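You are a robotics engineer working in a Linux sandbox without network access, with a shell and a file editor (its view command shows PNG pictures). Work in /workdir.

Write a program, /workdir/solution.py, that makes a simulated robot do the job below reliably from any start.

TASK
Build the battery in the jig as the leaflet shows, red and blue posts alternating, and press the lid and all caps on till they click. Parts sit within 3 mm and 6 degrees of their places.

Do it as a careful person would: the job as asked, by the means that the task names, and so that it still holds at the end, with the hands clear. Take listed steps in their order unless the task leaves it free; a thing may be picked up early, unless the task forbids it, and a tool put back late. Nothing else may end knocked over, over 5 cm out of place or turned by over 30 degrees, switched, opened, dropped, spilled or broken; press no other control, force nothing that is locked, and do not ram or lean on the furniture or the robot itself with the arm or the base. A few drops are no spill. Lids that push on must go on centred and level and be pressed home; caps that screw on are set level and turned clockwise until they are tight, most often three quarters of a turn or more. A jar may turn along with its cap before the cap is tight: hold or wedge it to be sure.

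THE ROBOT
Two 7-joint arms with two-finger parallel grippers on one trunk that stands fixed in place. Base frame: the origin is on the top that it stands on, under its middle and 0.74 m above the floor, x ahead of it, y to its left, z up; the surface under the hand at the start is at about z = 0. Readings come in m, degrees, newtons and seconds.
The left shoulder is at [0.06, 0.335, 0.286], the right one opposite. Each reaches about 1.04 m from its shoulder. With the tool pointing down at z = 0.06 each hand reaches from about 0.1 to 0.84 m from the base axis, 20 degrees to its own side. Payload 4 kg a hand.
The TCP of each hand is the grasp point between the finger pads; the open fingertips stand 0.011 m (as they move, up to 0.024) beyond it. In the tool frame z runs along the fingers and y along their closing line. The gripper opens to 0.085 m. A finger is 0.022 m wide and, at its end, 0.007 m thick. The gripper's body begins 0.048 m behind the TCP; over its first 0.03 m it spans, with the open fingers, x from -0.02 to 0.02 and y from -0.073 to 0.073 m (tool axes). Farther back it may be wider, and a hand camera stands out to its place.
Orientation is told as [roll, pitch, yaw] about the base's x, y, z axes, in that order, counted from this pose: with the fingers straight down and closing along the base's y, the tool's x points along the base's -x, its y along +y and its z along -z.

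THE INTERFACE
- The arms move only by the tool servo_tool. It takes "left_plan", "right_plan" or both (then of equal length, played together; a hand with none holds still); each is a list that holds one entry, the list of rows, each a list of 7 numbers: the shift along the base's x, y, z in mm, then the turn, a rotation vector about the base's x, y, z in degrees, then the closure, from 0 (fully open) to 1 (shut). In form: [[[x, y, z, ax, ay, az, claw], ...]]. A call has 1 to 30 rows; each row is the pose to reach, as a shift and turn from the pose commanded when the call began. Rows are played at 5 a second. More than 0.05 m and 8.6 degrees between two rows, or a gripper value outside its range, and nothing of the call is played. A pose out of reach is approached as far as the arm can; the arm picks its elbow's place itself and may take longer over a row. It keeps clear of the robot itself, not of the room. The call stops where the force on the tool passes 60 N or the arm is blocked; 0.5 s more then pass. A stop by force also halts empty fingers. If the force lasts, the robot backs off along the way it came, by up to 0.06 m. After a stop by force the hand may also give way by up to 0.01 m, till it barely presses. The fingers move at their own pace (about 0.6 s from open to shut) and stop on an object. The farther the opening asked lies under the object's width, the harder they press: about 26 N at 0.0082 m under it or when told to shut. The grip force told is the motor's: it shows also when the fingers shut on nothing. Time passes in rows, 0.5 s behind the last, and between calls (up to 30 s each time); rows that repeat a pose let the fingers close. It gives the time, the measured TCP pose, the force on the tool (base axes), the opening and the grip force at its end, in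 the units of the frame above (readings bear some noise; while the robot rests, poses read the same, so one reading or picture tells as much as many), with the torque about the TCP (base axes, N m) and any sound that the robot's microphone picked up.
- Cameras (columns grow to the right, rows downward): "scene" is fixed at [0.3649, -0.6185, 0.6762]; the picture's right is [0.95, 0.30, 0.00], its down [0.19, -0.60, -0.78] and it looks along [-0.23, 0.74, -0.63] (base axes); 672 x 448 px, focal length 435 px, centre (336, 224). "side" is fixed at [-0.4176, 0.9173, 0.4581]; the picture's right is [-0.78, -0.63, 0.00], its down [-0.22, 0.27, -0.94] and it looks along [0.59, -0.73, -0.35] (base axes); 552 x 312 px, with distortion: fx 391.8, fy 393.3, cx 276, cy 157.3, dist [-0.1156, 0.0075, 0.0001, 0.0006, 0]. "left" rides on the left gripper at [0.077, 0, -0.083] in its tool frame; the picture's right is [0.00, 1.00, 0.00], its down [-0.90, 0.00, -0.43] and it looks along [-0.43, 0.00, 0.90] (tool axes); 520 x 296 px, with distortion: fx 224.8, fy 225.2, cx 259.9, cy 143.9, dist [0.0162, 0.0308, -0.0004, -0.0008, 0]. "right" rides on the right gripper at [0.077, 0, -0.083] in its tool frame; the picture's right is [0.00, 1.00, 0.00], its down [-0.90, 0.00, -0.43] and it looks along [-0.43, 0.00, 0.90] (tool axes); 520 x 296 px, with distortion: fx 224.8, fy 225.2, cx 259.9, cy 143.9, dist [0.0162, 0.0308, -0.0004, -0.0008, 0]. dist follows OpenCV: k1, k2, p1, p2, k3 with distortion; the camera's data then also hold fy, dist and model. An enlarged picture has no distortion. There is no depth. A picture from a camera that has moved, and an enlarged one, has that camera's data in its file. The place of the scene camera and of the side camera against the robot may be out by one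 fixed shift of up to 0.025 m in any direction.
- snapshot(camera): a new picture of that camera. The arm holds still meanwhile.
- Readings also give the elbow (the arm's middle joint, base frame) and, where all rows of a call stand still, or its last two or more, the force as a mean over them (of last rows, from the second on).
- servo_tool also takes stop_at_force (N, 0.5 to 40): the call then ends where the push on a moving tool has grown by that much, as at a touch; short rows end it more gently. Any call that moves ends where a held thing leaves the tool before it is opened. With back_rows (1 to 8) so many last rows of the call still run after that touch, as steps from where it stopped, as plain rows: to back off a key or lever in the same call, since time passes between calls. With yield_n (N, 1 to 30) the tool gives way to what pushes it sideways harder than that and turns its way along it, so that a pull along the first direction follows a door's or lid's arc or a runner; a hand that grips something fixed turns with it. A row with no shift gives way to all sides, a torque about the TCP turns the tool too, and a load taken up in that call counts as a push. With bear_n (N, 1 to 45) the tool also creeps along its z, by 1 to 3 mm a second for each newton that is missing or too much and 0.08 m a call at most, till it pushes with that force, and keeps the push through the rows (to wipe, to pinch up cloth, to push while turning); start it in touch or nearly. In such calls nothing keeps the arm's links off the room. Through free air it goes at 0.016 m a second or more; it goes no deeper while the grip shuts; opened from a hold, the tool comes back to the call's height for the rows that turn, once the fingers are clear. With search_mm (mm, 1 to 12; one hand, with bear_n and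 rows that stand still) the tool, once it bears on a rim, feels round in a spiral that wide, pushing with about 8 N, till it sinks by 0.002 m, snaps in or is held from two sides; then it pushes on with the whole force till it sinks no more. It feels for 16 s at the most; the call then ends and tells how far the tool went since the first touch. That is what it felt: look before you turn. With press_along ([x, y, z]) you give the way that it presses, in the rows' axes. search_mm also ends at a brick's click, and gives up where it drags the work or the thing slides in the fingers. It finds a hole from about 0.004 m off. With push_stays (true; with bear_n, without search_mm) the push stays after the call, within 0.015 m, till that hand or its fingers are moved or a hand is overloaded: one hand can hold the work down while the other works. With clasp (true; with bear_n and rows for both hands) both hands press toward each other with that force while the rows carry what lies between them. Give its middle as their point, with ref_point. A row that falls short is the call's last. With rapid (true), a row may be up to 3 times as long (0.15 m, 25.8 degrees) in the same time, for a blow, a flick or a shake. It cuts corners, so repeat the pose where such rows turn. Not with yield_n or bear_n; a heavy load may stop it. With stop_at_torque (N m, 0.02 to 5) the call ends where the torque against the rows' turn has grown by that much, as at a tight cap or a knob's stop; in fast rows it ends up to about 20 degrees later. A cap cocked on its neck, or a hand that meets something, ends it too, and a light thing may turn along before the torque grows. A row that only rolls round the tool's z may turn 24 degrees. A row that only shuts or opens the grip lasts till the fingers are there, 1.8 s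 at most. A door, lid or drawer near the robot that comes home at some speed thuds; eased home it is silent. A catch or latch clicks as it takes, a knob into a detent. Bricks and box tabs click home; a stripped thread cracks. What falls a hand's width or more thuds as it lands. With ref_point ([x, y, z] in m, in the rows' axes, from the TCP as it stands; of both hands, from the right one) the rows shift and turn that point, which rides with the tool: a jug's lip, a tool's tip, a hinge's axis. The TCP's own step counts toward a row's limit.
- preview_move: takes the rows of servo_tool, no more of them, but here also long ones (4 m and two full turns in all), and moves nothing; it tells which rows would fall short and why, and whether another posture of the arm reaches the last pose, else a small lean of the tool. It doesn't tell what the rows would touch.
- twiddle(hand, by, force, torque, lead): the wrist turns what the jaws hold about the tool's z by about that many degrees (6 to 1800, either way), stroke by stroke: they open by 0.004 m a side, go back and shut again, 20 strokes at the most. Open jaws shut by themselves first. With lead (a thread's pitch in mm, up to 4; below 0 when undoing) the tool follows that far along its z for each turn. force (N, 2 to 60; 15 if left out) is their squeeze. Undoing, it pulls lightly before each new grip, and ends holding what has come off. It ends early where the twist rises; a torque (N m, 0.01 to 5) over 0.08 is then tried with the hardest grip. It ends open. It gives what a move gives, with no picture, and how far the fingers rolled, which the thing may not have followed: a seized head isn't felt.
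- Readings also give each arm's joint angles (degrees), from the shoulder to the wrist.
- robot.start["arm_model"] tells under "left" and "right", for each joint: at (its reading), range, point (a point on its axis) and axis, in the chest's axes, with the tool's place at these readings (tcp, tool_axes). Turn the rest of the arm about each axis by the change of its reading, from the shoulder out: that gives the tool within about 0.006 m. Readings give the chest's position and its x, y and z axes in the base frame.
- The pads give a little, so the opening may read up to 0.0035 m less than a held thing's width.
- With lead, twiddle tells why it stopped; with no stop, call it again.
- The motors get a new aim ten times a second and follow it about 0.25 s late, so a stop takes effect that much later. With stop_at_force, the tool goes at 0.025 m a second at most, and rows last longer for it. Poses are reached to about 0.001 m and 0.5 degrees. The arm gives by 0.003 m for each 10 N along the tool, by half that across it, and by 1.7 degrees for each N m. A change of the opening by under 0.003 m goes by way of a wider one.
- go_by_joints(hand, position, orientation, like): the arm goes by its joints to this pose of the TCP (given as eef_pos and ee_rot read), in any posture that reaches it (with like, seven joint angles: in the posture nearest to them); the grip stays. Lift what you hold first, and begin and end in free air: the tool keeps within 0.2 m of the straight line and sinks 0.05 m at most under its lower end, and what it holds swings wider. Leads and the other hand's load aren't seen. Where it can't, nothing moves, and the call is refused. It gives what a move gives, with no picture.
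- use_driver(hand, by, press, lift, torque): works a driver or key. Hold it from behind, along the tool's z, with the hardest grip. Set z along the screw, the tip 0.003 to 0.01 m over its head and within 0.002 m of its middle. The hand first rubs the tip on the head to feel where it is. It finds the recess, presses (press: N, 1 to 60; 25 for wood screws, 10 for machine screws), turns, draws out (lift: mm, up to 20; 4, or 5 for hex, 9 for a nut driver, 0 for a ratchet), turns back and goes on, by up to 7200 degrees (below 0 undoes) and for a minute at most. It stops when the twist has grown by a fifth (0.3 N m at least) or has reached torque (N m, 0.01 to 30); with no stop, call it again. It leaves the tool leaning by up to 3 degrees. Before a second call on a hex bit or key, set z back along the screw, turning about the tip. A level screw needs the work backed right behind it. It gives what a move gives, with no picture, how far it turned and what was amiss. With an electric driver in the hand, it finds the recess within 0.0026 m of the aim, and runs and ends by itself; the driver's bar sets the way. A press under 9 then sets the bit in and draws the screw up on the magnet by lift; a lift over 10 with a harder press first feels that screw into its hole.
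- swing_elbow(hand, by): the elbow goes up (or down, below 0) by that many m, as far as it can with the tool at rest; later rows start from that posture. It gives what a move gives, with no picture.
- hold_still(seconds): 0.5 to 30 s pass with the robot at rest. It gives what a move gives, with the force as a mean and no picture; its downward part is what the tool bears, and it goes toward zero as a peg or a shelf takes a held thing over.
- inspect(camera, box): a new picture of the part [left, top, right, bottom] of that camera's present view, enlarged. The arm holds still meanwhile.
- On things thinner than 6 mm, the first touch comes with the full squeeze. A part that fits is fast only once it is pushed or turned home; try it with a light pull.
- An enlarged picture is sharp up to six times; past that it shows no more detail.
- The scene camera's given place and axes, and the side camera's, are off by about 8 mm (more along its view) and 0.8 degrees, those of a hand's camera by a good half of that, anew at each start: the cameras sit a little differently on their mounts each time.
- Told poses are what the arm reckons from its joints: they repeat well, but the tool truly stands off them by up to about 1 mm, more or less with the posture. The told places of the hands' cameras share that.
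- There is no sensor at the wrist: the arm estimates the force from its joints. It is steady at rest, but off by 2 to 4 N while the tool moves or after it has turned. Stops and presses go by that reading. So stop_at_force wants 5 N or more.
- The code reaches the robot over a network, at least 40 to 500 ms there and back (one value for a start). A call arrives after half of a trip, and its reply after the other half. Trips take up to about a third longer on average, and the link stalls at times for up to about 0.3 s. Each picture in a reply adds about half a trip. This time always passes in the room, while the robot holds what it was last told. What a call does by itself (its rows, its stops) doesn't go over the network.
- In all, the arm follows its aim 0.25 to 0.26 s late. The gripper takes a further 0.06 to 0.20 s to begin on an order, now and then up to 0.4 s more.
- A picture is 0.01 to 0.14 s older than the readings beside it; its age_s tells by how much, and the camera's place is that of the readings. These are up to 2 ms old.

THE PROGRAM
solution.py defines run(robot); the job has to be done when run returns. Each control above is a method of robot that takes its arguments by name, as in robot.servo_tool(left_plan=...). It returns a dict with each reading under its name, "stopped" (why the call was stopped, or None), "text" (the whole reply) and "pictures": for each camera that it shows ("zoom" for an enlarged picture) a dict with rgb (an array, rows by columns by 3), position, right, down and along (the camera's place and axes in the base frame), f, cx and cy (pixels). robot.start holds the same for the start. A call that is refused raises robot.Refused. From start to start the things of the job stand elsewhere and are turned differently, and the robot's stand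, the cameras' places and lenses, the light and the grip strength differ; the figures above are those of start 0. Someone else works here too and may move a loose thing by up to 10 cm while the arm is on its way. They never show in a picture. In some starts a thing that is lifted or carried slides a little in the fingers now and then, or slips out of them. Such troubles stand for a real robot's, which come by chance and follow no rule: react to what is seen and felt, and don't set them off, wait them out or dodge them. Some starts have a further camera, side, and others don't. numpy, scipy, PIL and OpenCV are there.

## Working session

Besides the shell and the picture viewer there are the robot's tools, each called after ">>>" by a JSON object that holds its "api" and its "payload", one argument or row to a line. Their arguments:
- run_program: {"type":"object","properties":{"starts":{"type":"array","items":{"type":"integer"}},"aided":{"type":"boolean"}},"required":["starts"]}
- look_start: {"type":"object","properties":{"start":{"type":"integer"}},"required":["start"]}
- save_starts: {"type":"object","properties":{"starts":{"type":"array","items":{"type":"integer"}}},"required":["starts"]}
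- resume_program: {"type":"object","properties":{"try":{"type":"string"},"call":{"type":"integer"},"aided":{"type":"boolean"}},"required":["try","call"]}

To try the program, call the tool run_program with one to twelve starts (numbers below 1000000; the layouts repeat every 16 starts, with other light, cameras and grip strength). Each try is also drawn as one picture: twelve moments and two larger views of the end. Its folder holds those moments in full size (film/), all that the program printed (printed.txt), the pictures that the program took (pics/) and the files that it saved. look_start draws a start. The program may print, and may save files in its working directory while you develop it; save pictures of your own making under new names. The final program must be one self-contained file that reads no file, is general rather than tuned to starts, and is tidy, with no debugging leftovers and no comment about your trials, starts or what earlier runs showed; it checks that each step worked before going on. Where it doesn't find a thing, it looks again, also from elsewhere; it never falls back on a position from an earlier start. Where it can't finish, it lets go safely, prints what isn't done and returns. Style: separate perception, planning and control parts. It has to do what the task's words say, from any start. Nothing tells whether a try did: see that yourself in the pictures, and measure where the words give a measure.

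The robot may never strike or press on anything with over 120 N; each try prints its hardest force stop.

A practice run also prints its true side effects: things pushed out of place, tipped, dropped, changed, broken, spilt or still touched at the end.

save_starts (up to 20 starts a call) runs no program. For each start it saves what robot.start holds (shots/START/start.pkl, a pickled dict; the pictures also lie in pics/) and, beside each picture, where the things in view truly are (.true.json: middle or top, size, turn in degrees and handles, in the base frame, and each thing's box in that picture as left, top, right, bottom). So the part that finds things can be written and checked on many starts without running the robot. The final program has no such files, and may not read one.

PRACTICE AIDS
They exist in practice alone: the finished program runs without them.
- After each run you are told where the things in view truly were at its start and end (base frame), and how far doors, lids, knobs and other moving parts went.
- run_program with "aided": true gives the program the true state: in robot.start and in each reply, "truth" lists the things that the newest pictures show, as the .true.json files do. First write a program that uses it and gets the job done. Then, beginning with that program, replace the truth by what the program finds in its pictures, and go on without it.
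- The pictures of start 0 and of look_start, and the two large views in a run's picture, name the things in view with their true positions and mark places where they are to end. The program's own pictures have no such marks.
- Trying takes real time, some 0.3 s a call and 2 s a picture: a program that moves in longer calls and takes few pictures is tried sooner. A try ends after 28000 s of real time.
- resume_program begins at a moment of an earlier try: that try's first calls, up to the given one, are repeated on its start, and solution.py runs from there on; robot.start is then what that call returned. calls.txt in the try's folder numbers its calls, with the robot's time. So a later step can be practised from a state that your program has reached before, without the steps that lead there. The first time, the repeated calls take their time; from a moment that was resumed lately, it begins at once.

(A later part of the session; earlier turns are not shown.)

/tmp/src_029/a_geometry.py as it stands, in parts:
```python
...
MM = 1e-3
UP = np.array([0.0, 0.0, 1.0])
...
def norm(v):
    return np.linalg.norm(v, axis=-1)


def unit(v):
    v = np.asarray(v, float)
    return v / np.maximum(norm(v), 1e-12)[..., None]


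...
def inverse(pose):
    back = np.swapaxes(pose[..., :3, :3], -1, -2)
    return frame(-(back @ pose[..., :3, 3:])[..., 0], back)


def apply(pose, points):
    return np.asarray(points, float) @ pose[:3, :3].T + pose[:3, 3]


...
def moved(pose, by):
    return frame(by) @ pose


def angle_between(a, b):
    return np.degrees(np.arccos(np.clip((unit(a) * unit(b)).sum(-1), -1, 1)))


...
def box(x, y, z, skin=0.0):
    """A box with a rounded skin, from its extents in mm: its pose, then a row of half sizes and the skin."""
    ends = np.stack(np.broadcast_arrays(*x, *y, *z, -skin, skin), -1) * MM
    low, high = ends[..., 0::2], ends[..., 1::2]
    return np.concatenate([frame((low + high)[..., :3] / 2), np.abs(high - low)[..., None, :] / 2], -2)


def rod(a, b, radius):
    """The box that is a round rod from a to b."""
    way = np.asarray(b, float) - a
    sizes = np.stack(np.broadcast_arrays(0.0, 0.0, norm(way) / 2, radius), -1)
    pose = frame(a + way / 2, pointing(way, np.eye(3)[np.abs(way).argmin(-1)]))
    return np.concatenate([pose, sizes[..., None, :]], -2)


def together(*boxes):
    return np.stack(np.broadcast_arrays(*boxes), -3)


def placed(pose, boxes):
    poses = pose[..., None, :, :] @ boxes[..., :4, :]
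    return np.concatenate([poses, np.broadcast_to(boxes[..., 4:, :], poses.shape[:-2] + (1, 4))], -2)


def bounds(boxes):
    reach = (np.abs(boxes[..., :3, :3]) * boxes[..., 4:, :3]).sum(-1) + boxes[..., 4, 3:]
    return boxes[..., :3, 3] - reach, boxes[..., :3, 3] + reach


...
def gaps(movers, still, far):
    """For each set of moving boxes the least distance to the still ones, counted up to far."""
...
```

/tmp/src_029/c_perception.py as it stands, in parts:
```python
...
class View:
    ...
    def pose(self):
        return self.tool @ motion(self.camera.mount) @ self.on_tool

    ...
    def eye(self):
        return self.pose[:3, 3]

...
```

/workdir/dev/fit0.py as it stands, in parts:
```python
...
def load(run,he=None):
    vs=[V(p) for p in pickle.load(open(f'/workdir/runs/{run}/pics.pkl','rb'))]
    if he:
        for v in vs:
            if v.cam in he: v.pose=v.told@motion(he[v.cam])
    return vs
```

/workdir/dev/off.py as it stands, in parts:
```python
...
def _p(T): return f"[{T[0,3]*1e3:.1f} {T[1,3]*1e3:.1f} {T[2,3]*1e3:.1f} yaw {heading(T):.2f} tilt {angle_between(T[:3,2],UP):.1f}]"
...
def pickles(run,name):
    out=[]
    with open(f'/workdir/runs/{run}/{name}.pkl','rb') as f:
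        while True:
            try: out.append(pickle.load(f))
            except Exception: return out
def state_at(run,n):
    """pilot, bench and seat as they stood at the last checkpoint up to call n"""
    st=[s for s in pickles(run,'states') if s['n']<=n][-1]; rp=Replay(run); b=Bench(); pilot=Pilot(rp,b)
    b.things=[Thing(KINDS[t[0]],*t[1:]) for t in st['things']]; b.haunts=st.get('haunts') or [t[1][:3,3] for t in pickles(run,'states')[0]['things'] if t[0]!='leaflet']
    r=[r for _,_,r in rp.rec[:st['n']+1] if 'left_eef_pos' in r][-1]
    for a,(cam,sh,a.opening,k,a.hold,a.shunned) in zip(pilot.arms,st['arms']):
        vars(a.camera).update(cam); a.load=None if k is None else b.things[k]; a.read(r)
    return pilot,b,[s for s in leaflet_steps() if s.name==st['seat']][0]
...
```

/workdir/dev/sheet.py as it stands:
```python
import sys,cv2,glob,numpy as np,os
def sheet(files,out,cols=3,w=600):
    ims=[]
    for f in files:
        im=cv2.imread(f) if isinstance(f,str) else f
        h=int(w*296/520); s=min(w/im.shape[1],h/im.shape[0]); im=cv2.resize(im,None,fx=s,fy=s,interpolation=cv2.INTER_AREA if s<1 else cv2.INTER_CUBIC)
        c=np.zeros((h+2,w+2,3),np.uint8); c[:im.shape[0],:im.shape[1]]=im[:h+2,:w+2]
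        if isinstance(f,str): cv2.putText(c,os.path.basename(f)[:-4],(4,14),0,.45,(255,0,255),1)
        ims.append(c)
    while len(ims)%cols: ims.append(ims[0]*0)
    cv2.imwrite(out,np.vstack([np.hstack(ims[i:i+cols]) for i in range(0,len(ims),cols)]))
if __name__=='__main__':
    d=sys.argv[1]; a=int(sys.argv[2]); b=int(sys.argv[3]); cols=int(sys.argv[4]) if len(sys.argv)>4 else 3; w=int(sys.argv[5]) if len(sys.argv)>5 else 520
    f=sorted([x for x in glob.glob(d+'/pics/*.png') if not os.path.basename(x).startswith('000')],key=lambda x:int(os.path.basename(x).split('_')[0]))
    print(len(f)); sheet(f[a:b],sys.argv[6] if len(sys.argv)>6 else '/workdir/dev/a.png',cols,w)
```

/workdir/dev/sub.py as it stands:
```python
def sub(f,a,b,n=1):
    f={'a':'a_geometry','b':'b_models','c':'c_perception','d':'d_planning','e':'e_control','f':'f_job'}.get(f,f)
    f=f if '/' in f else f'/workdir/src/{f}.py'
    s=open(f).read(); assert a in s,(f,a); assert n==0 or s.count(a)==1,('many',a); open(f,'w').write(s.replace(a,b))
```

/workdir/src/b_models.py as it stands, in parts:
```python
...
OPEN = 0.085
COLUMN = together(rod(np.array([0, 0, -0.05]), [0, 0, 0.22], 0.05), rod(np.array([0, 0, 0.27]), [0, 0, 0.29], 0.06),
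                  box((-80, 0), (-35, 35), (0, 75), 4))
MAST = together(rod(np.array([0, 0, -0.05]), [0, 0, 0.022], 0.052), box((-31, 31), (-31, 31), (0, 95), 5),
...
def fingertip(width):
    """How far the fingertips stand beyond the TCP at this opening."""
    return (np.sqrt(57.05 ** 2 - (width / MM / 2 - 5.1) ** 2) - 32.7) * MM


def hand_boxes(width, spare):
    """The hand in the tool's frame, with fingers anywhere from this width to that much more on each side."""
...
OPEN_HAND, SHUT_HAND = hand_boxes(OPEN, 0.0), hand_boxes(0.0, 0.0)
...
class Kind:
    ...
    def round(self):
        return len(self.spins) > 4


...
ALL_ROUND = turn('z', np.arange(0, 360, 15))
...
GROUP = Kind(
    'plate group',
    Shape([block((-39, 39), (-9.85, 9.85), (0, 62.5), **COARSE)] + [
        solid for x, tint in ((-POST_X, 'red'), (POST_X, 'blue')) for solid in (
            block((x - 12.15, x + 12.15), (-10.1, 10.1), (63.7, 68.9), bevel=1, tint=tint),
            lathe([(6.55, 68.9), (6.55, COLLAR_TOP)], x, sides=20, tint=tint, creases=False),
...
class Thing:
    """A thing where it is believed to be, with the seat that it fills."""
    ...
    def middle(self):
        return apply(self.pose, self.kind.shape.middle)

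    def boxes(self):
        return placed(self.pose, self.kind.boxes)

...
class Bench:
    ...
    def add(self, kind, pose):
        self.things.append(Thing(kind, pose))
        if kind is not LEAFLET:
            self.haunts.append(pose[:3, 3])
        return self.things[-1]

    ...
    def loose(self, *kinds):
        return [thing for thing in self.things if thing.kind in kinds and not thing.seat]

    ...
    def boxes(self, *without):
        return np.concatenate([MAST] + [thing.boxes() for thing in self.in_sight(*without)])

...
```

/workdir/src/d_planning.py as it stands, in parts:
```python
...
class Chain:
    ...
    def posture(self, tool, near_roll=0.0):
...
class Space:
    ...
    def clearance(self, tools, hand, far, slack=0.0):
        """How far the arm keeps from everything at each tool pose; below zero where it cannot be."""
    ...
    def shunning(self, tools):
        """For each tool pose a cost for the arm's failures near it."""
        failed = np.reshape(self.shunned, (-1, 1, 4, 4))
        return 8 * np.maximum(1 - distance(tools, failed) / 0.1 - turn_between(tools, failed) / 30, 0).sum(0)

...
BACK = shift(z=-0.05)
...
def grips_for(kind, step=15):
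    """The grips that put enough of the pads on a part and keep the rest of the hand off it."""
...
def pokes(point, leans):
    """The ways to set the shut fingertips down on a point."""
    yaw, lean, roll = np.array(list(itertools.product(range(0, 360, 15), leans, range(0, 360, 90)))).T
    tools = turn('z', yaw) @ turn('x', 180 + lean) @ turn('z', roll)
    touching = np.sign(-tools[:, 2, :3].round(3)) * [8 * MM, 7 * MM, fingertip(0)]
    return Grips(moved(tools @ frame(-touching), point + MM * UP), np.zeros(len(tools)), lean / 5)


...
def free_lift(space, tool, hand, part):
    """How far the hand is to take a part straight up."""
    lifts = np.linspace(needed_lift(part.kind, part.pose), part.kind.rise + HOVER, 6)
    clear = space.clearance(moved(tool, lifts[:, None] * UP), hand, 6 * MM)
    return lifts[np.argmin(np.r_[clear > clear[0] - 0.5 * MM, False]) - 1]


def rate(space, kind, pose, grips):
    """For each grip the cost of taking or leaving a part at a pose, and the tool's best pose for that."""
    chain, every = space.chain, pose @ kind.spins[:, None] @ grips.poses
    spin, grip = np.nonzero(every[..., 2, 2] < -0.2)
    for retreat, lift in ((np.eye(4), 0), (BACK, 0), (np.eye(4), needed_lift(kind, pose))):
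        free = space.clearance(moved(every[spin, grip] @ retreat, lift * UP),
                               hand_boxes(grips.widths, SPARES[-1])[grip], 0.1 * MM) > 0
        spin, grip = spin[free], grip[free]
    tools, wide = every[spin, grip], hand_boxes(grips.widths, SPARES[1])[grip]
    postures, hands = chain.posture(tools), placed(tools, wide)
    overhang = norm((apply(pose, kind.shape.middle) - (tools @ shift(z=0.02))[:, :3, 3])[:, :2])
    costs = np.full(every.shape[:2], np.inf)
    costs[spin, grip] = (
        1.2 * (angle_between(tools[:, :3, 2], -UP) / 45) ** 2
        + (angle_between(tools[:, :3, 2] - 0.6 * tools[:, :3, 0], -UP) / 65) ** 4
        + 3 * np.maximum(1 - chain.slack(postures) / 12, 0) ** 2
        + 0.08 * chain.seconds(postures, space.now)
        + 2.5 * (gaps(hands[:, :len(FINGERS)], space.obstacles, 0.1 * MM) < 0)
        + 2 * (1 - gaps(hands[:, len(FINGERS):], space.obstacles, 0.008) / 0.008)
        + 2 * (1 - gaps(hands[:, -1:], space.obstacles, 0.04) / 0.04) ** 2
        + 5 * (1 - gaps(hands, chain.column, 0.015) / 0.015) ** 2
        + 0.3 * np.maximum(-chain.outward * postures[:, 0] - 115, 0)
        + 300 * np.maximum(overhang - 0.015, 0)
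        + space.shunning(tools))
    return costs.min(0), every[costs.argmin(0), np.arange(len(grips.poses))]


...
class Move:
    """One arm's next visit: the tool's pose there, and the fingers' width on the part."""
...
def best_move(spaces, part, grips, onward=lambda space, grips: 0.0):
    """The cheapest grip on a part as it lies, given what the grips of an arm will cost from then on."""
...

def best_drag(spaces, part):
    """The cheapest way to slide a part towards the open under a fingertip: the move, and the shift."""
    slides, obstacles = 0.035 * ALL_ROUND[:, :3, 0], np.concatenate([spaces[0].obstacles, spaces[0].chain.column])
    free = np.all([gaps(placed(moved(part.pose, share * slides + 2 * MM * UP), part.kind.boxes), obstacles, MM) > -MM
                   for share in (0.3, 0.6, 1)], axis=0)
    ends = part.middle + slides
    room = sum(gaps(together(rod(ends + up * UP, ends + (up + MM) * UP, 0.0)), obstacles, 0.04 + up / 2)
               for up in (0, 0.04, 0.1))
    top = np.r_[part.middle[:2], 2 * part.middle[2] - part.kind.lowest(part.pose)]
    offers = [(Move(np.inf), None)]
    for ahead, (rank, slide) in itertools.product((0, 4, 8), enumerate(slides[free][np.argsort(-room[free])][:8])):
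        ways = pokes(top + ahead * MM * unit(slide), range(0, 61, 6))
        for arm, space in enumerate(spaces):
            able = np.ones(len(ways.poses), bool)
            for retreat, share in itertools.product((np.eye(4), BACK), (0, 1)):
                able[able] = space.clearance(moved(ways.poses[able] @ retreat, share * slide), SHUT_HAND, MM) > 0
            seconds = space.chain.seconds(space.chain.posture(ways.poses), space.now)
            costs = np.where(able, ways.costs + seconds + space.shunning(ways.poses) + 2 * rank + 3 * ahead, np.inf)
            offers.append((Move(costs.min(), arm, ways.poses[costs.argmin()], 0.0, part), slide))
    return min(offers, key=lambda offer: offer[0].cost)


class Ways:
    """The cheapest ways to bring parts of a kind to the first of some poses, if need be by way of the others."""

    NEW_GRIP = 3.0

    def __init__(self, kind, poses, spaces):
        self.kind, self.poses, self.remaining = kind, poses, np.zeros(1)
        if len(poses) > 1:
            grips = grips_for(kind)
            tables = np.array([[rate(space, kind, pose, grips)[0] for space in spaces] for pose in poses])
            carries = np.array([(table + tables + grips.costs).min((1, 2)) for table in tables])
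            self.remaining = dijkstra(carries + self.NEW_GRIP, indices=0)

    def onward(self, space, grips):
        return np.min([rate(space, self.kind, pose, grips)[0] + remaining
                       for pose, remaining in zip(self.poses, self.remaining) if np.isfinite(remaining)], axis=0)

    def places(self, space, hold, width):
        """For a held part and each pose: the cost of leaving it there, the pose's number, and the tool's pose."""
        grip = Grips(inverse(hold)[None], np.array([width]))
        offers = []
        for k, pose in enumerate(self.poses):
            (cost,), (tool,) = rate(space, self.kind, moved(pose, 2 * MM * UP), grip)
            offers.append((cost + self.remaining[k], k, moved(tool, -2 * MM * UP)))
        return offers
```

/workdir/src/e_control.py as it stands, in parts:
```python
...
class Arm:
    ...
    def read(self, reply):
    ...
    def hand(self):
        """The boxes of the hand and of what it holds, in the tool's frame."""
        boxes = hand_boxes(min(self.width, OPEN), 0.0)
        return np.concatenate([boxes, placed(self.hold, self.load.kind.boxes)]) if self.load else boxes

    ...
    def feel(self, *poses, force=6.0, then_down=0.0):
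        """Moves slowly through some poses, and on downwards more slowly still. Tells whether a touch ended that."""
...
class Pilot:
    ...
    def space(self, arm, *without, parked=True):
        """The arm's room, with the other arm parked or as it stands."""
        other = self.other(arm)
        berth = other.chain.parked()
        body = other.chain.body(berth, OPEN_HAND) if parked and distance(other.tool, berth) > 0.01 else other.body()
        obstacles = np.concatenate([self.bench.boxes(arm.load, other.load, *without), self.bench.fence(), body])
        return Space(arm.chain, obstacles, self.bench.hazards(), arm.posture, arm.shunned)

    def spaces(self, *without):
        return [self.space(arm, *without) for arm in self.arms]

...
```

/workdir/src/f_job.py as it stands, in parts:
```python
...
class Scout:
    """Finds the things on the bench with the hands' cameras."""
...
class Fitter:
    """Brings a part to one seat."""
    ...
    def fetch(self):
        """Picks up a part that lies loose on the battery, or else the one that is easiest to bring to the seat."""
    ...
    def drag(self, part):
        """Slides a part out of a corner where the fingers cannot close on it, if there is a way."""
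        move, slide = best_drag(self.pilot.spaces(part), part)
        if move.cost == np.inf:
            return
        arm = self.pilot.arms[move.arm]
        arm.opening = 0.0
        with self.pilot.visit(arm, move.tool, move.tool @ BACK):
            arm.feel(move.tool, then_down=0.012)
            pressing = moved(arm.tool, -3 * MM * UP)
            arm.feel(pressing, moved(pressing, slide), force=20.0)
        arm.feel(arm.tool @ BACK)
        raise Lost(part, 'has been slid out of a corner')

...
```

```bash
cd /workdir && cat dev/limit.py; ls runs | tail -4; for r in runs/030* runs/031*; do cat $r/printed.txt | cut -c1-220 | head -40; done; sed -n '/^def rod/,/^def gaps/p;/^def gaps/,/^def blocked/p' src/a_geometry.py; cat dev/t25.py
```

```text
def run(robot):
    _S['log'] = open('log.txt', 'w', buffering=1)
    pilot = Pilot(robot, Bench()); pilot.get_ready()
    pilot.bench.fence = lambda: together(box((400, 900), (-1500, 1500), (0, 300)))
    for arm, col in ((pilot.arms[1], pilot.arms[1]),):
        for az, lean, roll, width, z in [(az, 45, 0, 0.0, z) for az in (-30, -90, -120) for z in (0.011, 0.018, 0.025, 0.035)] + [(-90, 60, 90, 0.0, 0.025), (-60, 45, 0, 0.026, 0.011)]:
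            def at(r):
                return frame(col.chain.shoulder * [1, 1, 0]) @ turn('z', az) @ shift(r, 0, z) @ turn('y', lean) @ turn('x', 180) @ turn('z', roll) @ shift(z=-fingertip(width))
            arm.opening = width
            try: pilot.travel(arm, at(0.1))
            except Trouble as t: print(t); continue
            arm.glide(at(0.08))
            rep = arm.play(np.array([at(r) for r in np.linspace(0.079, 0.05, 30)]), stop_at_force=8)
            tip = apply(arm.tool, [0, 0, fingertip(arm.width)]) - col.chain.shoulder * [1, 1, 0]
            V = apply(arm.tool, np.concatenate([s.vertices for s in pads(arm.width).solids[::2]])) - col.chain.shoulder * [1, 1, 0]
            H = placed(arm.tool, arm.hand()); G = np.array([gaps(H[None, i:i + 1], col.chain.column, 0.1)[0] for i in range(len(H))])
            print(az, lean, roll, width, 'tip r', round(norm(tip[:2]) * 1e3, 1), 'pad r', round(norm(V[:, :2]).min() * 1e3, 1), (G * 1e3).round()[:3], rep['stopped'], [l[66:130] for l in rep['text'].split('\n') if 'reach' in l], arm.force, end='')
            if width: arm.set_fingers(0.0); print('  closed', arm.width, arm.force)
            rep = arm.play(np.array([moved(arm.tool, -d * UP) for d in (-0.005, -0.01, -0.02)])); print('  up', 'reach' in rep['text'], end='')
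            rep = arm.play(between(arm.tool, at(0.1), np.linspace(0.1, 1, 10))); print('  out', 'reach' in rep['text'])
    print(pilot.arms[1].chain.shoulder)
029_start74
029_start75
030_start0
031_start0
-90 30 0 0.0 tip r 67.2 pad r 59.4 [  7.  10.  20.   7.  10.  20.  26.  34.  19.  96. 100.  48. 100.] None ["arm can: row 16 (row 16: the arm would meet the robot's body; short by 0.003 m a"]
  down False  out False
-90 45 0 0.0 tip r 65.7 pad r 59.8 [  7.  12.  30.   7.  12.  30.  39.  51.  48. 100. 100.  76. 100.] None ["arm can: row 18 (row 18: the arm would meet the robot's body; short by 0.003 m a"]
  down False  out False
-90 60 90 0.0 tip r 59.6 pad r 56.6 [  9.  14.  44.   5.   8.  28.  31.  36.  94.  92. 100.  93. 100.] None ["arm can: row 24 (row 24: the arm would meet the robot's body; short by 0.003 m a"]
  down False  out False
-90 30 0 0.03 tip r 65.6 pad r 59.7 [  7.  10.  21.   7.  10.  21.  24.  32.  18.  94. 100.  47. 100.] None ["arm can: row 17 (row 17: the arm would meet the robot's body; short by 0.003 m a"]
  closed 0.0 [1.5, -0.7, 0.5]
  down False  out False
-90 30 0 0.018 tip r 65.9 pad r 58.7 [  6.   9.  20.   7.  10.  20.  25.  33.  19.  95. 100.  48. 100.] None ['arm can: row 17 (row 17: joint 4 at its end (1 is at the shoulder); short by 0.0']
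  closed 0.0 [-0.1, -2.3, 1.1]
  down False  out False
-120 40 0 0.0 tip r 51.2 pad r 44.7 [ -8.  -4.  13.  -8.  -6.  -1.  -3.   8.  25.  76. 100.  53. 100.] None []
  down False  out False
[ 0.0601 -0.3299  0.2858]
-30 45 0 0.0 tip r 53.0 pad r 47.2 [-5. -1. 18.] None ["(row 30: the arm would meet the robot's body; short by 0.003 m a"] [-1.8, -0.4, -0.4]  up True  out False
-30 45 0 0.0 tip r 58.8 pad r 52.9 [ 0.  5. 24.] None ["(row 24: the arm would meet the robot's body; short by 0.003 m a"] [-0.5, -1.4, -1.3]  up True  out False
-30 45 0 0.0 tip r 66.8 pad r 60.8 [ 8. 13. 32.] None ["(row 18: the arm would meet the robot's body; short by 0.004 m a"] [0.9, -2.0, -1.1]  up True  out False
-30 45 0 0.0 tip r 67.1 pad r 61.2 [ 9. 13. 32.] None ["(row 17: the arm would meet the robot's body; short by 0.004 m a"] [-0.3, -1.1, 1.1]  up True  out False
-90 45 0 0.0 tip r 50.5 pad r 44.6 [-8. -3. 16.] None [] [-1.3, -1.7, -1.8]  up True  out False
-90 45 0 0.0 tip r 57.9 pad r 52.0 [-1.  4. 23.] None ["(row 26: the arm would meet the robot's body; short by 0.004 m a"] [0.2, 0.4, -1.1]  up True  out False
-90 45 0 0.0 tip r 64.9 pad r 59.0 [ 7. 11. 30.] None ["(row 19: the arm would meet the robot's body; short by 0.004 m a"] [0.2, -1.7, -0.2]  up True  out False
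-90 45 0 0.0 tip r 65.2 pad r 59.3 [ 7. 11. 30.] None ["(row 18: the arm would meet the robot's body; short by 0.003 m a"] [0.2, -0.8, -0.9]  up True  out False
-120 45 0 0.0 tip r 49.8 pad r 43.9 [-9. -4. 15.] None [] [-3.1, 1.1, 0.8]  up True  out False
-120 45 0 0.0 tip r 55.1 pad r 49.2 [-3.  1. 20.] None ["(row 29: the arm would meet the robot's body; short by 0.004 m a"] [-1.4, 1.0, -0.6]  up True  out False
-120 45 0 0.0 tip r 62.5 pad r 56.6 [ 4.  9. 28.] None ["(row 22: the arm would meet the robot's body; short by 0.004 m a"] [1.9, -0.6, 0.3]  up True  out False
-120 45 0 0.0 tip r 62.7 pad r 56.9 [ 4.  9. 28.] None ["(row 21: the arm would meet the robot's body; short by 0.004 m a"] [1.9, -1.0, -0.8]  up True  out False
-90 60 90 0.0 tip r 57.5 pad r 54.5 [ 7. 12. 42.] None ["(row 26: the arm would meet the robot's body; short by 0.004 m a"] [1.5, -0.5, 0.6]  up True  out False
-60 45 0 0.026 tip r 50.6 pad r 46.4 [-6. -2. 17.] None [] [-0.4, -1.4, -2.8]  closed 0.0 [-0.3, -1.8, -2.5]
  up True  out False
[ 0.0601 -0.3299  0.2858]
def rod(a, b, radius):
    """The box that is a round rod from a to b."""
    way = np.asarray(b, float) - a
    sizes = np.stack(np.broadcast_arrays(0.0, 0.0, norm(way) / 2, radius), -1)
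    pose = frame(a + way / 2, pointing(way, np.eye(3)[np.abs(way).argmin(-1)]))
    return np.concatenate([pose, sizes[..., None, :]], -2)


def together(*boxes):
    return np.stack(np.broadcast_arrays(*boxes), -3)


def placed(pose, boxes):
    poses = pose[..., None, :, :] @ boxes[..., :4, :]
    return np.concatenate([poses, np.broadcast_to(boxes[..., 4:, :], poses.shape[:-2] + (1, 4))], -2)


def bounds(boxes):
    reach = (np.abs(boxes[..., :3, :3]) * boxes[..., 4:, :3]).sum(-1) + boxes[..., 4, 3:]
    return boxes[..., :3, 3] - reach, boxes[..., :3, 3] + reach


def box_gaps(a, b):
    """The distances between pairs of boxes, by separating axes; below zero they overlap."""
    relative = inverse(b[:, :4]) @ a[:, :4]
    axes, middle = relative[:, :3, :3], relative[:, None, :3, 3]
    rows, half_a, half_b = np.swapaxes(axes, 1, 2), a[:, 4:, :3], b[:, 4:, :3]
    on_a = middle
    for _ in range(4):
        on_b = np.clip(on_a, -half_b, half_b)
        on_a = middle + np.clip((on_b - middle) @ axes, -half_a, half_a) @ rows
    crossed = [rows @ np.cross(np.eye(3), axis) for axis in np.eye(3)]
    tried = np.concatenate([np.broadcast_to(np.eye(3), rows.shape), rows, *crossed, on_a - on_b], 1) + 1e-9
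    apart = np.abs(np.einsum('pkj,pj->pk', tried, middle[:, 0]))
    apart -= np.einsum('pkj,pj->pk', np.abs(tried), half_b[:, 0])
    apart -= np.einsum('pkj,pj->pk', np.abs(tried @ axes), half_a[:, 0])
    return (apart / np.sqrt(np.einsum('pkj,pkj->pk', tried, tried))).max(1) - a[:, 4, 3] - b[:, 4, 3]


def gaps(movers, still, far):
def gaps(movers, still, far):
    """For each set of moving boxes the least distance to the still ones, counted up to far."""
    least = np.full(len(movers), far)
    if len(movers) and len(still):
        (low, high), (still_low, still_high) = bounds(movers), bounds(still)
        near = True
        for axis in range(3):
            near &= low[..., axis, None] - far < still_high[:, axis]
            near &= high[..., axis, None] + far > still_low[:, axis]
        pairs = np.argwhere(near)
        for first in range(0, len(pairs), 4000):
            n, k, m = pairs[first:first + 4000].T
            np.minimum.at(least, n, box_gaps(movers[n, k], still[m]))
    return least


def blocked(points, eyes, boxes, grow=0.0):
from off import *
from off import _p
for run,n in (('029_start67',294),('029_start70',211),('028_start51',447),('027_start69',518),('027_start53',612),('025_start35',252),('025_start35',439)):
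    pilot,b,seat=state_at(run,n); F=Fitter(pilot,Scout(pilot,b),b,seat)
    got={}
    F.take=lambda arm,part,tool,width: got.update(arm=arm,part=part,tool=tool,width=width)
    if any(a.load for a in pilot.arms): print(run,n,'loaded'); continue
    F.fetch(); a=got['arm']; q=a.chain.posture(got['tool']@BACK); a.width=got['width']+0.012
    t=time.time(); way=pilot.space(a).route(got['tool']@BACK,a.hand())
    print(run,n,a.side,seat.name,_p(got['part'].pose),q.round(),'way',way is not None,round(time.time()-t,1))
    if way is not None and '67' in run: print(a.chain.posture(way[::40]).round(),way[::40,:3,3].round(2))
    ways=F.ways(True)
    for k in (0,1):
        sp=pilot.spaces(got['part'])[k:k+1]
        for step in (15,5):
            m=best_move(sp,got['part'],grips_for(seat.kind,step),ways.onward); print('   arm',k,step,round(m.cost,1),m.tool is not None and sp[0].chain.posture(m.tool).round())
```

```bash
cd /workdir && cp -r src /tmp/src_031 && python3 - <<'E'
exec(open('dev/sub.py').read())
sub('b','''COLUMN = together(rod(np.array([0, 0, -0.05]), [0, 0, 0.22], 0.05), rod(np.array([0, 0, 0.27]), [0, 0, 0.29], 0.06),
                  box((-80, 0), (-35, 35), (0, 75), 4))''','''COLUMN = together(rod(np.array([0, 0, -0.05]), [0, 0, 0.05], 0.044), rod(np.array([0, 0, 0.055]), [0, 0, 0.29], 0.059),
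                  box((-80, 0), (-35, 35), (0, 75), 4))''')
sub('d','5 * (1 - gaps(hands, chain.column, 0.015) / 0.015) ** 2','4 * (1 - gaps(hands, chain.column, 0.008) / 0.008) ** 2')
E
cat > dev/t30.py <<'E'
from off import *
from off import _p
import off
if len(sys.argv)>1: off.LEAST_LIFT=float(sys.argv[1])
for run,n in (('029_start70',583),('029_start74',271)):
    pilot,b,seat=state_at(run,n); F=Fitter(pilot,Scout(pilot,b),b,seat)
    for a in pilot.arms: a.shunned=[]
    got={}
    F.take=lambda arm,part,tool,width: got.update(arm=arm,part=part,tool=tool,width=width)
    F.drag=lambda part: print('drag',_p(part.pose))
    print(run,seat.name,[_p(p.pose) for p in b.loose(seat.kind)])
    try: F.fetch()
    except Hopeless as h: print(h); continue
    a=got['arm']; sp=pilot.space(a,got['part']); tool=got['tool']
    a.width=got['width']; a.load=got['part']; a.hold=inverse(tool)@a.load.pose
    print(a.side,_p(tool),angle_between(tool[:3,2],-UP),'col gap',gaps(placed(tool,a.hand()[:len(OPEN_HAND)])[None],a.chain.column,.05),'lift',free_lift(sp,tool,a.hand(),a.load), a.hold[:3,3])
E
cd dev; time python3 t30.py; python3 t30.py 0.004
```

```text
029_start70 vent cap of cell 6 ['[114.9 -330.8 9.0 yaw 140.74 tilt 90.0]']
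drag [114.9 -330.8 9.0 yaw 140.74 tilt 90.0]
no hand gets at a vent cap
029_start74 plate group in cell 6 []
029_start70 vent cap of cell 6 ['[114.9 -330.8 9.0 yaw 140.74 tilt 90.0]']
drag [114.9 -330.8 9.0 yaw 140.74 tilt 90.0]
no hand gets at a vent cap
029_start74 plate group in cell 6 []Traceback (most recent call last):
  File "/workdir/dev/t30.py", line 12, in <module>
    try: F.fetch()
         ~~~~~~~^^
  File "/workdir/src/f_job.py", line 284, in fetch
    move = min((best_move(self.pilot.spaces(part), part, grips_for(self.kind, step), ways.onward)
                for part in astray or parts), key=lambda move: move.cost)
ValueError: min() iterable argument is empty

real	0m4.938s
user	0m4.491s
sys	0m0.523s
Traceback (most recent call last):
  File "/workdir/dev/t30.py", line 12, in <module>
    try: F.fetch()
         ~~~~~~~^^
  File "/workdir/src/f_job.py", line 284, in fetch
    move = min((best_move(self.pilot.spaces(part), part, grips_for(self.kind, step), ways.onward)
ValueError: min() iterable argument is empty
```

```bash
cd /workdir && grep -nE "TROUBLE|add plate|take|advance" runs/029_start74/log.txt | sed -n 22,75p | cut -c1-170
```

```text
149:315s #159 advance plate group in cell 5
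154:319s #162 advance plate group in cell 5
163:341s #170 advance plate group in cell 5
165:341s #170 advance plate group in cell 2
166:341s #170 take right plate group [170.1 162.8 6.0 yaw -0.1 tilt 0.0] w 53 lean 15 in tool [-20.6   0.   93.6]
173:371s #180 advance plate group in cell 2
182:390s #189 advance plate group in cell 2
184:390s #189 advance plate group in cell 4
185:390s #189 take right plate group [170.1 210.7 6.0 yaw -0.1 tilt 0.0] w 53 lean 0 in tool [ 0.   0.  96.3]
189:414s #194 advance plate group in cell 4
197:428s #201 advance plate group in cell 4
198:428s #201 take left plate group [299.6 -17.4 0.0 yaw -0.1 tilt 0.0] w 53 lean 0 in tool [-0.   0.  96.3]
204:452s #208 advance plate group in cell 4
214:473s #218 advance plate group in cell 4
216:473s #218 advance plate group in cell 6
217:473s #218 take left plate group [139.0 -31.8 23.8 yaw 22.8 tilt 90.0] w 78 lean 0 in tool [-40.    0.    9.7]
221:495s #223 advance plate group in cell 6
229:514s #231 advance plate group in cell 6
230:514s #231 take right plate group [299.9 -16.2 10.1 yaw 179.9 tilt 90.0] w 53 lean 15 in tool [-84.8   0.   37.3]
236:538s #238 __init__ TROUBLE a plate group is not where it was 
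237:538s #238 advance plate group in cell 6
243:550s #245 add plate group [314.9 53.9 10.1 yaw -179.9 tilt 90.0] 
244:550s #245 take right plate group [314.9 53.9 10.1 yaw -179.9 tilt 90.0] w 53 lean 15 in tool [-84.8   0.   37.3]
249:573s #251 advance plate group in cell 6
256:594s #258 advance plate group in cell 6
260:618s #263 __init__ TROUBLE a plate group has slipped out of the fingers 
261:618s #263 advance plate group in cell 6
268:631s #271 add plate group [285.2 -339.2 26.3 yaw 95.7 tilt 92.5] 
271:660s #277 __init__ TROUBLE a plate group has been slid out of a corner 
272:660s #277 advance plate group in cell 6
280:684s #287 add plate group [268.5 -338.8 25.3 yaw 93.3 tilt 93.1] 
283:712s #293 __init__ TROUBLE a plate group has been slid out of a corner 
284:712s #293 advance plate group in cell 6
290:722s #300 add plate group [291.5 -340.9 20.8 yaw 95.0 tilt 90.7] 
293:742s #304 __init__ TROUBLE a plate group has been slid out of a corner 
294:742s #304 advance plate group in cell 6
299:750s #310 add plate group [262.8 -341.0 20.2 yaw 89.9 tilt 90.0] 
302:775s #315 __init__ TROUBLE a plate group has been slid out of a corner 
303:775s #315 advance plate group in cell 6
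308:782s #321 add plate group [294.2 -341.7 23.7 yaw 92.0 tilt 93.8] 
310:803s #325 __init__ TROUBLE a plate group has been slid out of a corner 
311:803s #325 advance plate group in cell 6
317:816s #332 add plate group [259.4 -342.4 22.2 yaw 91.0 tilt 91.5] 
320:836s #336 __init__ TROUBLE a plate group has been slid out of a corner 
321:836s #336 advance plate group in cell 6
326:847s #342 add plate group [285.1 -352.7 21.8 yaw 93.3 tilt 90.0] 
327:847s #342 take left plate group [285.1 -352.7 21.8 yaw 93.3 tilt 90.0] w 78 lean 0 in tool [40.   0.   5.2]
331:868s #347 advance plate group in cell 6
334:873s #349 __init__ TROUBLE a plate group has slipped out of the fingers 
335:873s #349 advance plate group in cell 6
341:885s #356 add plate group [322.2 -58.4 10.1 yaw 8.6 tilt 90.0] 
342:885s #356 take right plate group [322.2 -58.4 10.1 yaw 8.6 tilt 90.0] w 53 lean 50 in tool [51.1  0.  82.2]
349:922s #365 __init__ TROUBLE a plate group has slipped out of the fingers 
350:924s #366 advance plate group in cell 6
```

```bash
cd /workdir && python3 - <<'E'
exec(open('dev/sub.py').read())
s=open('src/d_planning.py').read()
old=s[s.index('def best_drag'):s.index('class Ways')]
new='''def ranked_slides(spaces, part):
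    """The shifts by which a part is free to slide, each with a cost for how cramped the part then lies."""
    obstacles = np.concatenate([spaces[0].obstacles, spaces[0].chain.column])
    for slide in 0.04 * ALL_ROUND[:, :3, 0]:
        poses = moved(part.pose, np.linspace(0, 1, 5)[:, None] * slide + 2 * MM * UP)
        clear = gaps(placed(poses, part.kind.boxes), obstacles, 0.1 * MM)
        if clear.min() > clear[0] - MM:
            end = part.middle + slide
            room = sum(gaps(rod(end + up * UP, end + (up + MM) * UP, 0.0)[None, None], obstacles, 0.04 + up / 2)[0]
                       for up in (0, 0.04, 0.1))
            grip = best_move(spaces, Thing(part.kind, moved(part.pose, slide)), grips_for(part.kind))
            yield slide, min(grip.cost, 25) - 150 * room


def best_drag(spaces, part):
    """The cheapest way to slide a part towards the open, under the fingertips or before them.

    Gives the move, the shift, and whether the fingertips are to bear on the part.
    """
    corners = apply(part.pose, part.kind.shape.vertices) - part.middle
    top, bottom = (part.middle + height * UP for height in (corners[:, 2].max(), corners[:, 2].min() + 2 * MM))
    offers = [(Move(np.inf), None, False)]
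    for slide, cramped in ranked_slides(spaces, part):
        behind = bottom + unit(slide) * ((corners @ unit(slide)).min() - 0.014)
        for cost, point in enumerate([top + ahead * MM * unit(slide) for ahead in (0, 4, 8)] + [behind]):
            ways = pokes(point, range(0, 61, 10))
            for arm, space in enumerate(spaces):
                able = (gaps(placed(ways.poses, SHUT_HAND), part.boxes(), 2 * MM) > MM) | (point is not behind)
                for retreat, share in itertools.product((np.eye(4), BACK), (0, 0.3, 0.6, 1)):
                    able[able] = space.clearance(moved(ways.poses[able] @ retreat, share * slide), SHUT_HAND, MM) > 0
                seconds = space.chain.seconds(space.chain.posture(ways.poses), space.now)
                costs = np.where(able, ways.costs + seconds + space.shunning(ways.poses) + cramped + 6 * cost, np.inf)
                move = Move(costs.min(), arm, ways.poses[costs.argmin()], 0.0, part)
                offers.append((move, slide, point is not behind))
    return min(offers, key=lambda offer: offer[0].cost)


'''
sub('d',old,new)
sub('f','''        move, slide = best_drag(self.pilot.spaces(part), part)''','''        move, slide, bearing = best_drag(self.pilot.spaces(part), part)''')
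sub('f','''            arm.feel(move.tool, then_down=0.012)
            pressing = moved(arm.tool, -3 * MM * UP)
''','''            arm.feel(move.tool, then_down=0.012 * bearing)
            pressing = moved(arm.tool, -3 * MM * bearing * UP)
''')
E
cat > dev/t31.py <<'E'
from off import *
from off import _p
import re
def show(pilot,part):
    t=time.time(); m,slide,bearing=best_drag(pilot.spaces(part),part)
    print(_p(part.pose),'cost',round(m.cost,1),m.arm,slide,bearing,m.tool is not None and (apply(m.tool,[0,0,fingertip(0)])*1e3).round(),m.tool is not None and m.tool[:3,2],round(time.time()-t,1))
pilot,b,seat=state_at('029_start70',583)
for a in pilot.arms: a.shunned=[]
show(pilot,b.loose(seat.kind)[0])
for n in (277,293,304):
    st=[s for s in pickles('029_start74','states') if s['n']<=n][-1]
    pilot,b,seat=state_at('029_start74',n); part=b.add(GROUP,st['seen'][0][1]); show(pilot,part)
E
cd dev; python3 t31.py
```

```text
[114.9 -330.8 9.0 yaw 140.74 tilt 90.0] cost inf None None False False False 1.9
[285.2 -339.2 26.3 yaw 95.72 tilt 92.5] cost 5.2 0 [-0.0386 -0.0104  0.    ] True [ 238. -351.   49.] [-0.0868 -0.1504 -0.9848] 1.0
[268.5 -338.8 25.3 yaw 93.28 tilt 93.1] cost -11.4 0 [ 0.0386 -0.0104  0.    ] True [ 225. -342.   48.] [ 0. -0. -1.] 1.8
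[291.5 -340.9 20.8 yaw 95.01 tilt 90.7] cost 4.3 0 [-0.04  0.    0.  ] True [ 248. -345.   42.] [ 0. -0. -1.] 0.5
```

```bash
cd /workdir/dev && cat > t32.py <<'E'
from off import *
from off import _p
pilot,b,seat=state_at('029_start70',583)
for a in pilot.arms: a.shunned=[]
part=b.loose(seat.kind)[0]; spaces=pilot.spaces(part)
for t in b.things:
    if norm(t.middle-part.middle)<0.3: print(t.kind.name,_p(t.pose))
corners = apply(part.pose, part.kind.shape.vertices) - part.middle
bottom=part.middle+(corners[:,2].min()+2*MM)*UP
for slide,c in ranked_slides(spaces,part):
    behind = bottom + unit(slide) * ((corners @ unit(slide)).min() - 0.014)
    ways=pokes(behind,range(0,61,10)); out=[]
    for sp in spaces:
        cl=np.min([sp.clearance(moved(ways.poses@r,s*slide),SHUT_HAND,5*MM) for r in (np.eye(4),BACK) for s in (0,.3,.6,1)],axis=0)
        out.append((round(cl.max()*1e3,1),ways.poses[cl.argmax()][:3,2].round(2)))
    print(slide,round(c,1),out)
E
python3 t32.py
```

```text
case [200.0 -200.7 0.6 yaw 0.13 tilt 0.0]
plate group [199.9 -163.9 11.6 yaw -179.60 tilt 0.0]
plate group [199.9 -212.6 12.4 yaw 179.00 tilt 0.0]
plate group [199.9 -237.1 11.2 yaw 0.72 tilt 0.0]
plate group [199.9 -138.2 12.4 yaw -0.23 tilt 0.0]
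plate group [199.5 -187.9 12.3 yaw 0.16 tilt 0.0]
lid [199.3 -200.3 77.2 yaw 0.06 tilt 0.0]
cap tray [121.4 -540.4 -0.8 yaw 0.01 tilt 0.0]
link tray [180.9 -375.2 -1.1 yaw 0.08 tilt 0.0]
cell link [177.5 -225.9 90.6 yaw 90.17 tilt 0.0]
vent cap [204.7 -139.9 119.6 yaw -59.94 tilt 0.0]
cell link [222.0 -152.6 92.3 yaw 90.11 tilt 180.0]
cell link [222.1 -201.3 90.7 yaw -89.62 tilt 180.0]
vent cap [205.3 -212.6 117.5 yaw -44.94 tilt 0.0]
cell link [178.3 -174.0 91.6 yaw 90.65 tilt 180.0]
vent cap [205.1 -188.4 119.5 yaw 90.06 tilt 0.0]
vent cap [205.3 -164.0 119.2 yaw 15.06 tilt 0.0]
red terminal cap [148.3 -619.3 25.2 yaw 43.81 tilt 0.0]
plate group [200.8 -261.3 11.5 yaw -179.72 tilt 0.0]
cell link [222.5 -250.3 90.8 yaw 90.53 tilt 0.0]
vent cap [205.9 -237.8 118.9 yaw 135.06 tilt 0.0]
vent cap [114.9 -330.8 9.0 yaw 140.74 tilt 90.0]
[0.04 0.   0.  ] -4.3 [(np.float64(-29.1), array([-0.84, -0.22, -0.5 ])), (np.float64(-0.7), array([-0.75,  0.43, -0.5 ]))]
[0.0386 0.0104 0.    ] -2.8 [(np.float64(-29.1), array([-0.84, -0.22, -0.5 ])), (np.float64(-0.2), array([-0.61,  0.61, -0.5 ]))]
[0.0346 0.02   0.    ] 14.2 [(np.float64(-27.2), array([-0.64,  0.  , -0.77])), (np.float64(-0.2), array([-0.22,  0.84, -0.5 ]))]
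[0.0104 0.0386 0.    ] 19.5 [(np.float64(-28.7), array([-0.62, -0.17, -0.77])), (np.float64(-0.2), array([-0.22,  0.84, -0.5 ]))]
[0.   0.04 0.  ] 20.3 [(np.float64(-26.0), array([-0.48, -0.13, -0.87])), (np.float64(-0.2), array([-0.43,  0.75, -0.5 ]))]
[ 0.0386 -0.0104  0.    ] 13.9 [(np.float64(-29.1), array([-0.84, -0.22, -0.5 ])), (np.float64(-2.1), array([-0.75,  0.43, -0.5 ]))]
```

```bash
cd /workdir/dev && cat > t32.py <<'E'
from off import *
from off import _p
pilot,b,seat=state_at('029_start70',583)
for a in pilot.arms: a.shunned=[]
part=b.loose(seat.kind)[0]; spaces=pilot.spaces(part)
corners = apply(part.pose, part.kind.shape.vertices) - part.middle
sp=spaces[1]
for slide,c in ranked_slides(spaces,part):
  out=[]
  for z in (3,7.5,12,17):
    for side in (-7,0,7):
      for back in (-0.014,-0.008,0):
        p=np.r_[part.middle[:2],z*MM]+unit(slide) * ((corners @ unit(slide)).min() +back)+side*MM*np.cross(UP,unit(slide))
        ways=pokes(p,range(0,61,10))
        cl=np.min([np.where(bounds(placed(ways.poses,SHUT_HAND))[0][...,2].min(1)>0,sp.clearance(moved(ways.poses@r,s*slide),SHUT_HAND,5*MM),-1) for r in (np.eye(4),BACK) for s in (0,.3,.6,1)]+[gaps(placed(ways.poses,SHUT_HAND),part.boxes(),5*MM)],axis=0)
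        out.append((round(cl.max()*1e3,1),z,side,back,ways.poses[cl.argmax()][:3,2].round(2).tolist()))
  print(slide,round(c,1),sorted(out)[::-1][:3])
# pinch margins
g=grips_for(part.kind,5); every=(part.pose@part.kind.spins[:,None]@g.poses); w=np.broadcast_to(g.widths,every.shape[:2]).ravel(); every=every.reshape(-1,4,4)
k=(every[:,2,2]<-.2); every,w=every[k],w[k]; H=hand_boxes(w,1.5*MM); k=bounds(placed(every,H))[0][...,2].min(1)>0; every,H=every[k],H[k]
cl=sp.clearance(every,H,5*MM); print(np.sort(cl)[::-1][:5], every[cl.argmax()])
E
python3 t32.py; cat ../runs/029_start70/printed.txt | tail -8; ls ../runs/029_start70
```

```text
[0.04 0.   0.  ] -4.3 [(np.float64(-13.9), 3, -7, 0, [-0.75, 0.43, -0.5]), (np.float64(-15.4), 3, 0, 0, [-0.75, 0.43, -0.5]), (np.float64(-15.6), 3, 7, 0, [-0.75, 0.43, -0.5])]
[0.0386 0.0104 0.    ] -2.8 [(np.float64(-10.8), 3, -7, 0, [-0.75, 0.43, -0.5]), (np.float64(-13.6), 7.5, -7, 0, [-0.74, 0.2, -0.64]), (np.float64(-13.9), 3, 0, 0, [-0.75, 0.43, -0.5])]
[0.0346 0.02   0.    ] 14.2 [(np.float64(-8.5), 3, -7, 0, [-0.66, 0.38, -0.64]), (np.float64(-10.5), 7.5, -7, 0, [-0.75, 0.43, -0.5]), (np.float64(-10.8), 3, -7, -0.008, [-0.75, 0.43, -0.5])]
[0.0104 0.0386 0.    ] 19.5 [(np.float64(-3.4), 12, -7, -0.014, [-0.74, 0.2, -0.64]), (np.float64(-4.3), 12, -7, -0.008, [-0.75, 0.43, -0.5]), (np.float64(-4.5), 7.5, -7, 0, [-0.61, 0.61, -0.5])]
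[0.   0.04 0.  ] 20.3 [(np.float64(-3.7), 12, -7, -0.014, [-0.75, 0.43, -0.5]), (np.float64(-4.4), 7.5, -7, 0, [-0.61, 0.61, -0.5]), (np.float64(-4.7), 12, -7, -0.008, [-0.75, 0.43, -0.5])]
[ 0.0386 -0.0104  0.    ] 13.9 [(np.float64(-14.0), 3, 7, 0, [-0.75, 0.43, -0.5]), (np.float64(-14.8), 3, 0, 0, [-0.75, 0.43, -0.5]), (np.float64(-15.5), 3, -7, 0, [-0.74, 0.2, -0.64])]
[-0.0094 -0.0101 -0.0103 -0.0107 -0.0109] [[-0.4977  0.6328 -0.5931  0.1263]
 [ 0.4068  0.7743  0.4848 -0.3402]
 [ 0.766   0.     -0.6428  0.0252]
 [ 0.      0.      0.      1.    ]]
vent cap of cell 6: the right arm cannot reach that far
vent cap of cell 6: the right arm cannot reach that far
vent cap of cell 6: the right arm cannot reach that far
vent cap of cell 6: the right arm cannot reach that far
vent cap of cell 6: the right arm cannot reach that far
vent cap of cell 6: the right arm cannot reach that far
Stopped: the vent cap of cell 6 does not go in.
Not done: vent cap of cell 6, red terminal cap, blue terminal cap.
calls.txt
film
film.png
fits.pkl
log.txt
pics
printed.txt
rec.pkl
solution.py
states.pkl
```

```bash
cd /workdir/dev && sed -i 's/for s in (0,.3,.6,1)/for s in (0,.25,.5)/; s/for back in (-0.014,-0.008,0)/for back in (-0.014,0.016,0.02,0.024)/; s/(3,7.5,12,17)/(3,8,12,18)/; s/part.boxes(),5\*MM)\]/part.boxes(),5*MM)+(z>17)]/' t32.py && python3 t32.py | head -6
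```

```text
[0.04 0.   0.  ] -4.3 [(np.float64(-0.7), 18, -7, 0.024, [-0.77, 0.0, -0.64]), (np.float64(-0.7), 12, -7, 0.024, [-0.61, 0.61, -0.5]), (np.float64(-1.6), 12, 7, 0.024, [-0.75, 0.43, -0.5])]
[0.0386 0.0104 0.    ] -2.8 [(np.float64(0.3), 18, -7, 0.024, [-0.74, 0.2, -0.64]), (np.float64(-0.5), 12, -7, 0.024, [-0.75, 0.43, -0.5]), (np.float64(-2.4), 8, -7, 0.024, [-0.75, 0.43, -0.5])]
[0.0346 0.02   0.    ] 14.2 [(np.float64(1.0), 18, -7, 0.024, [-0.74, 0.2, -0.64]), (np.float64(-1.0), 12, -7, 0.024, [-0.75, 0.43, -0.5]), (np.float64(-1.9), 18, -7, 0.02, [-0.74, 0.2, -0.64])]
[0.0104 0.0386 0.    ] 19.5 [(np.float64(-2.0), 12, -7, 0.024, [-0.61, 0.61, -0.5]), (np.float64(-3.1), 12, -7, 0.02, [-0.61, 0.61, -0.5]), (np.float64(-3.4), 12, -7, -0.014, [-0.74, 0.2, -0.64])]
[0.   0.04 0.  ] 20.3 [(np.float64(-2.7), 12, -7, -0.014, [-0.77, 0.0, -0.64]), (np.float64(-4.0), 18, -7, -0.014, [-0.77, 0.0, -0.64]), (np.float64(-5.3), 12, -7, 0.024, [-0.61, 0.61, -0.5])]
[ 0.0386 -0.0104  0.    ] 13.9 [(np.float64(-1.3), 18, 7, 0.024, [-0.74, 0.2, -0.64]), (np.float64(-1.4), 12, -7, 0.024, [-0.75, 0.43, -0.5]), (np.float64(-2.0), 18, 0, 0.024, [-0.74, 0.2, -0.64])]
```

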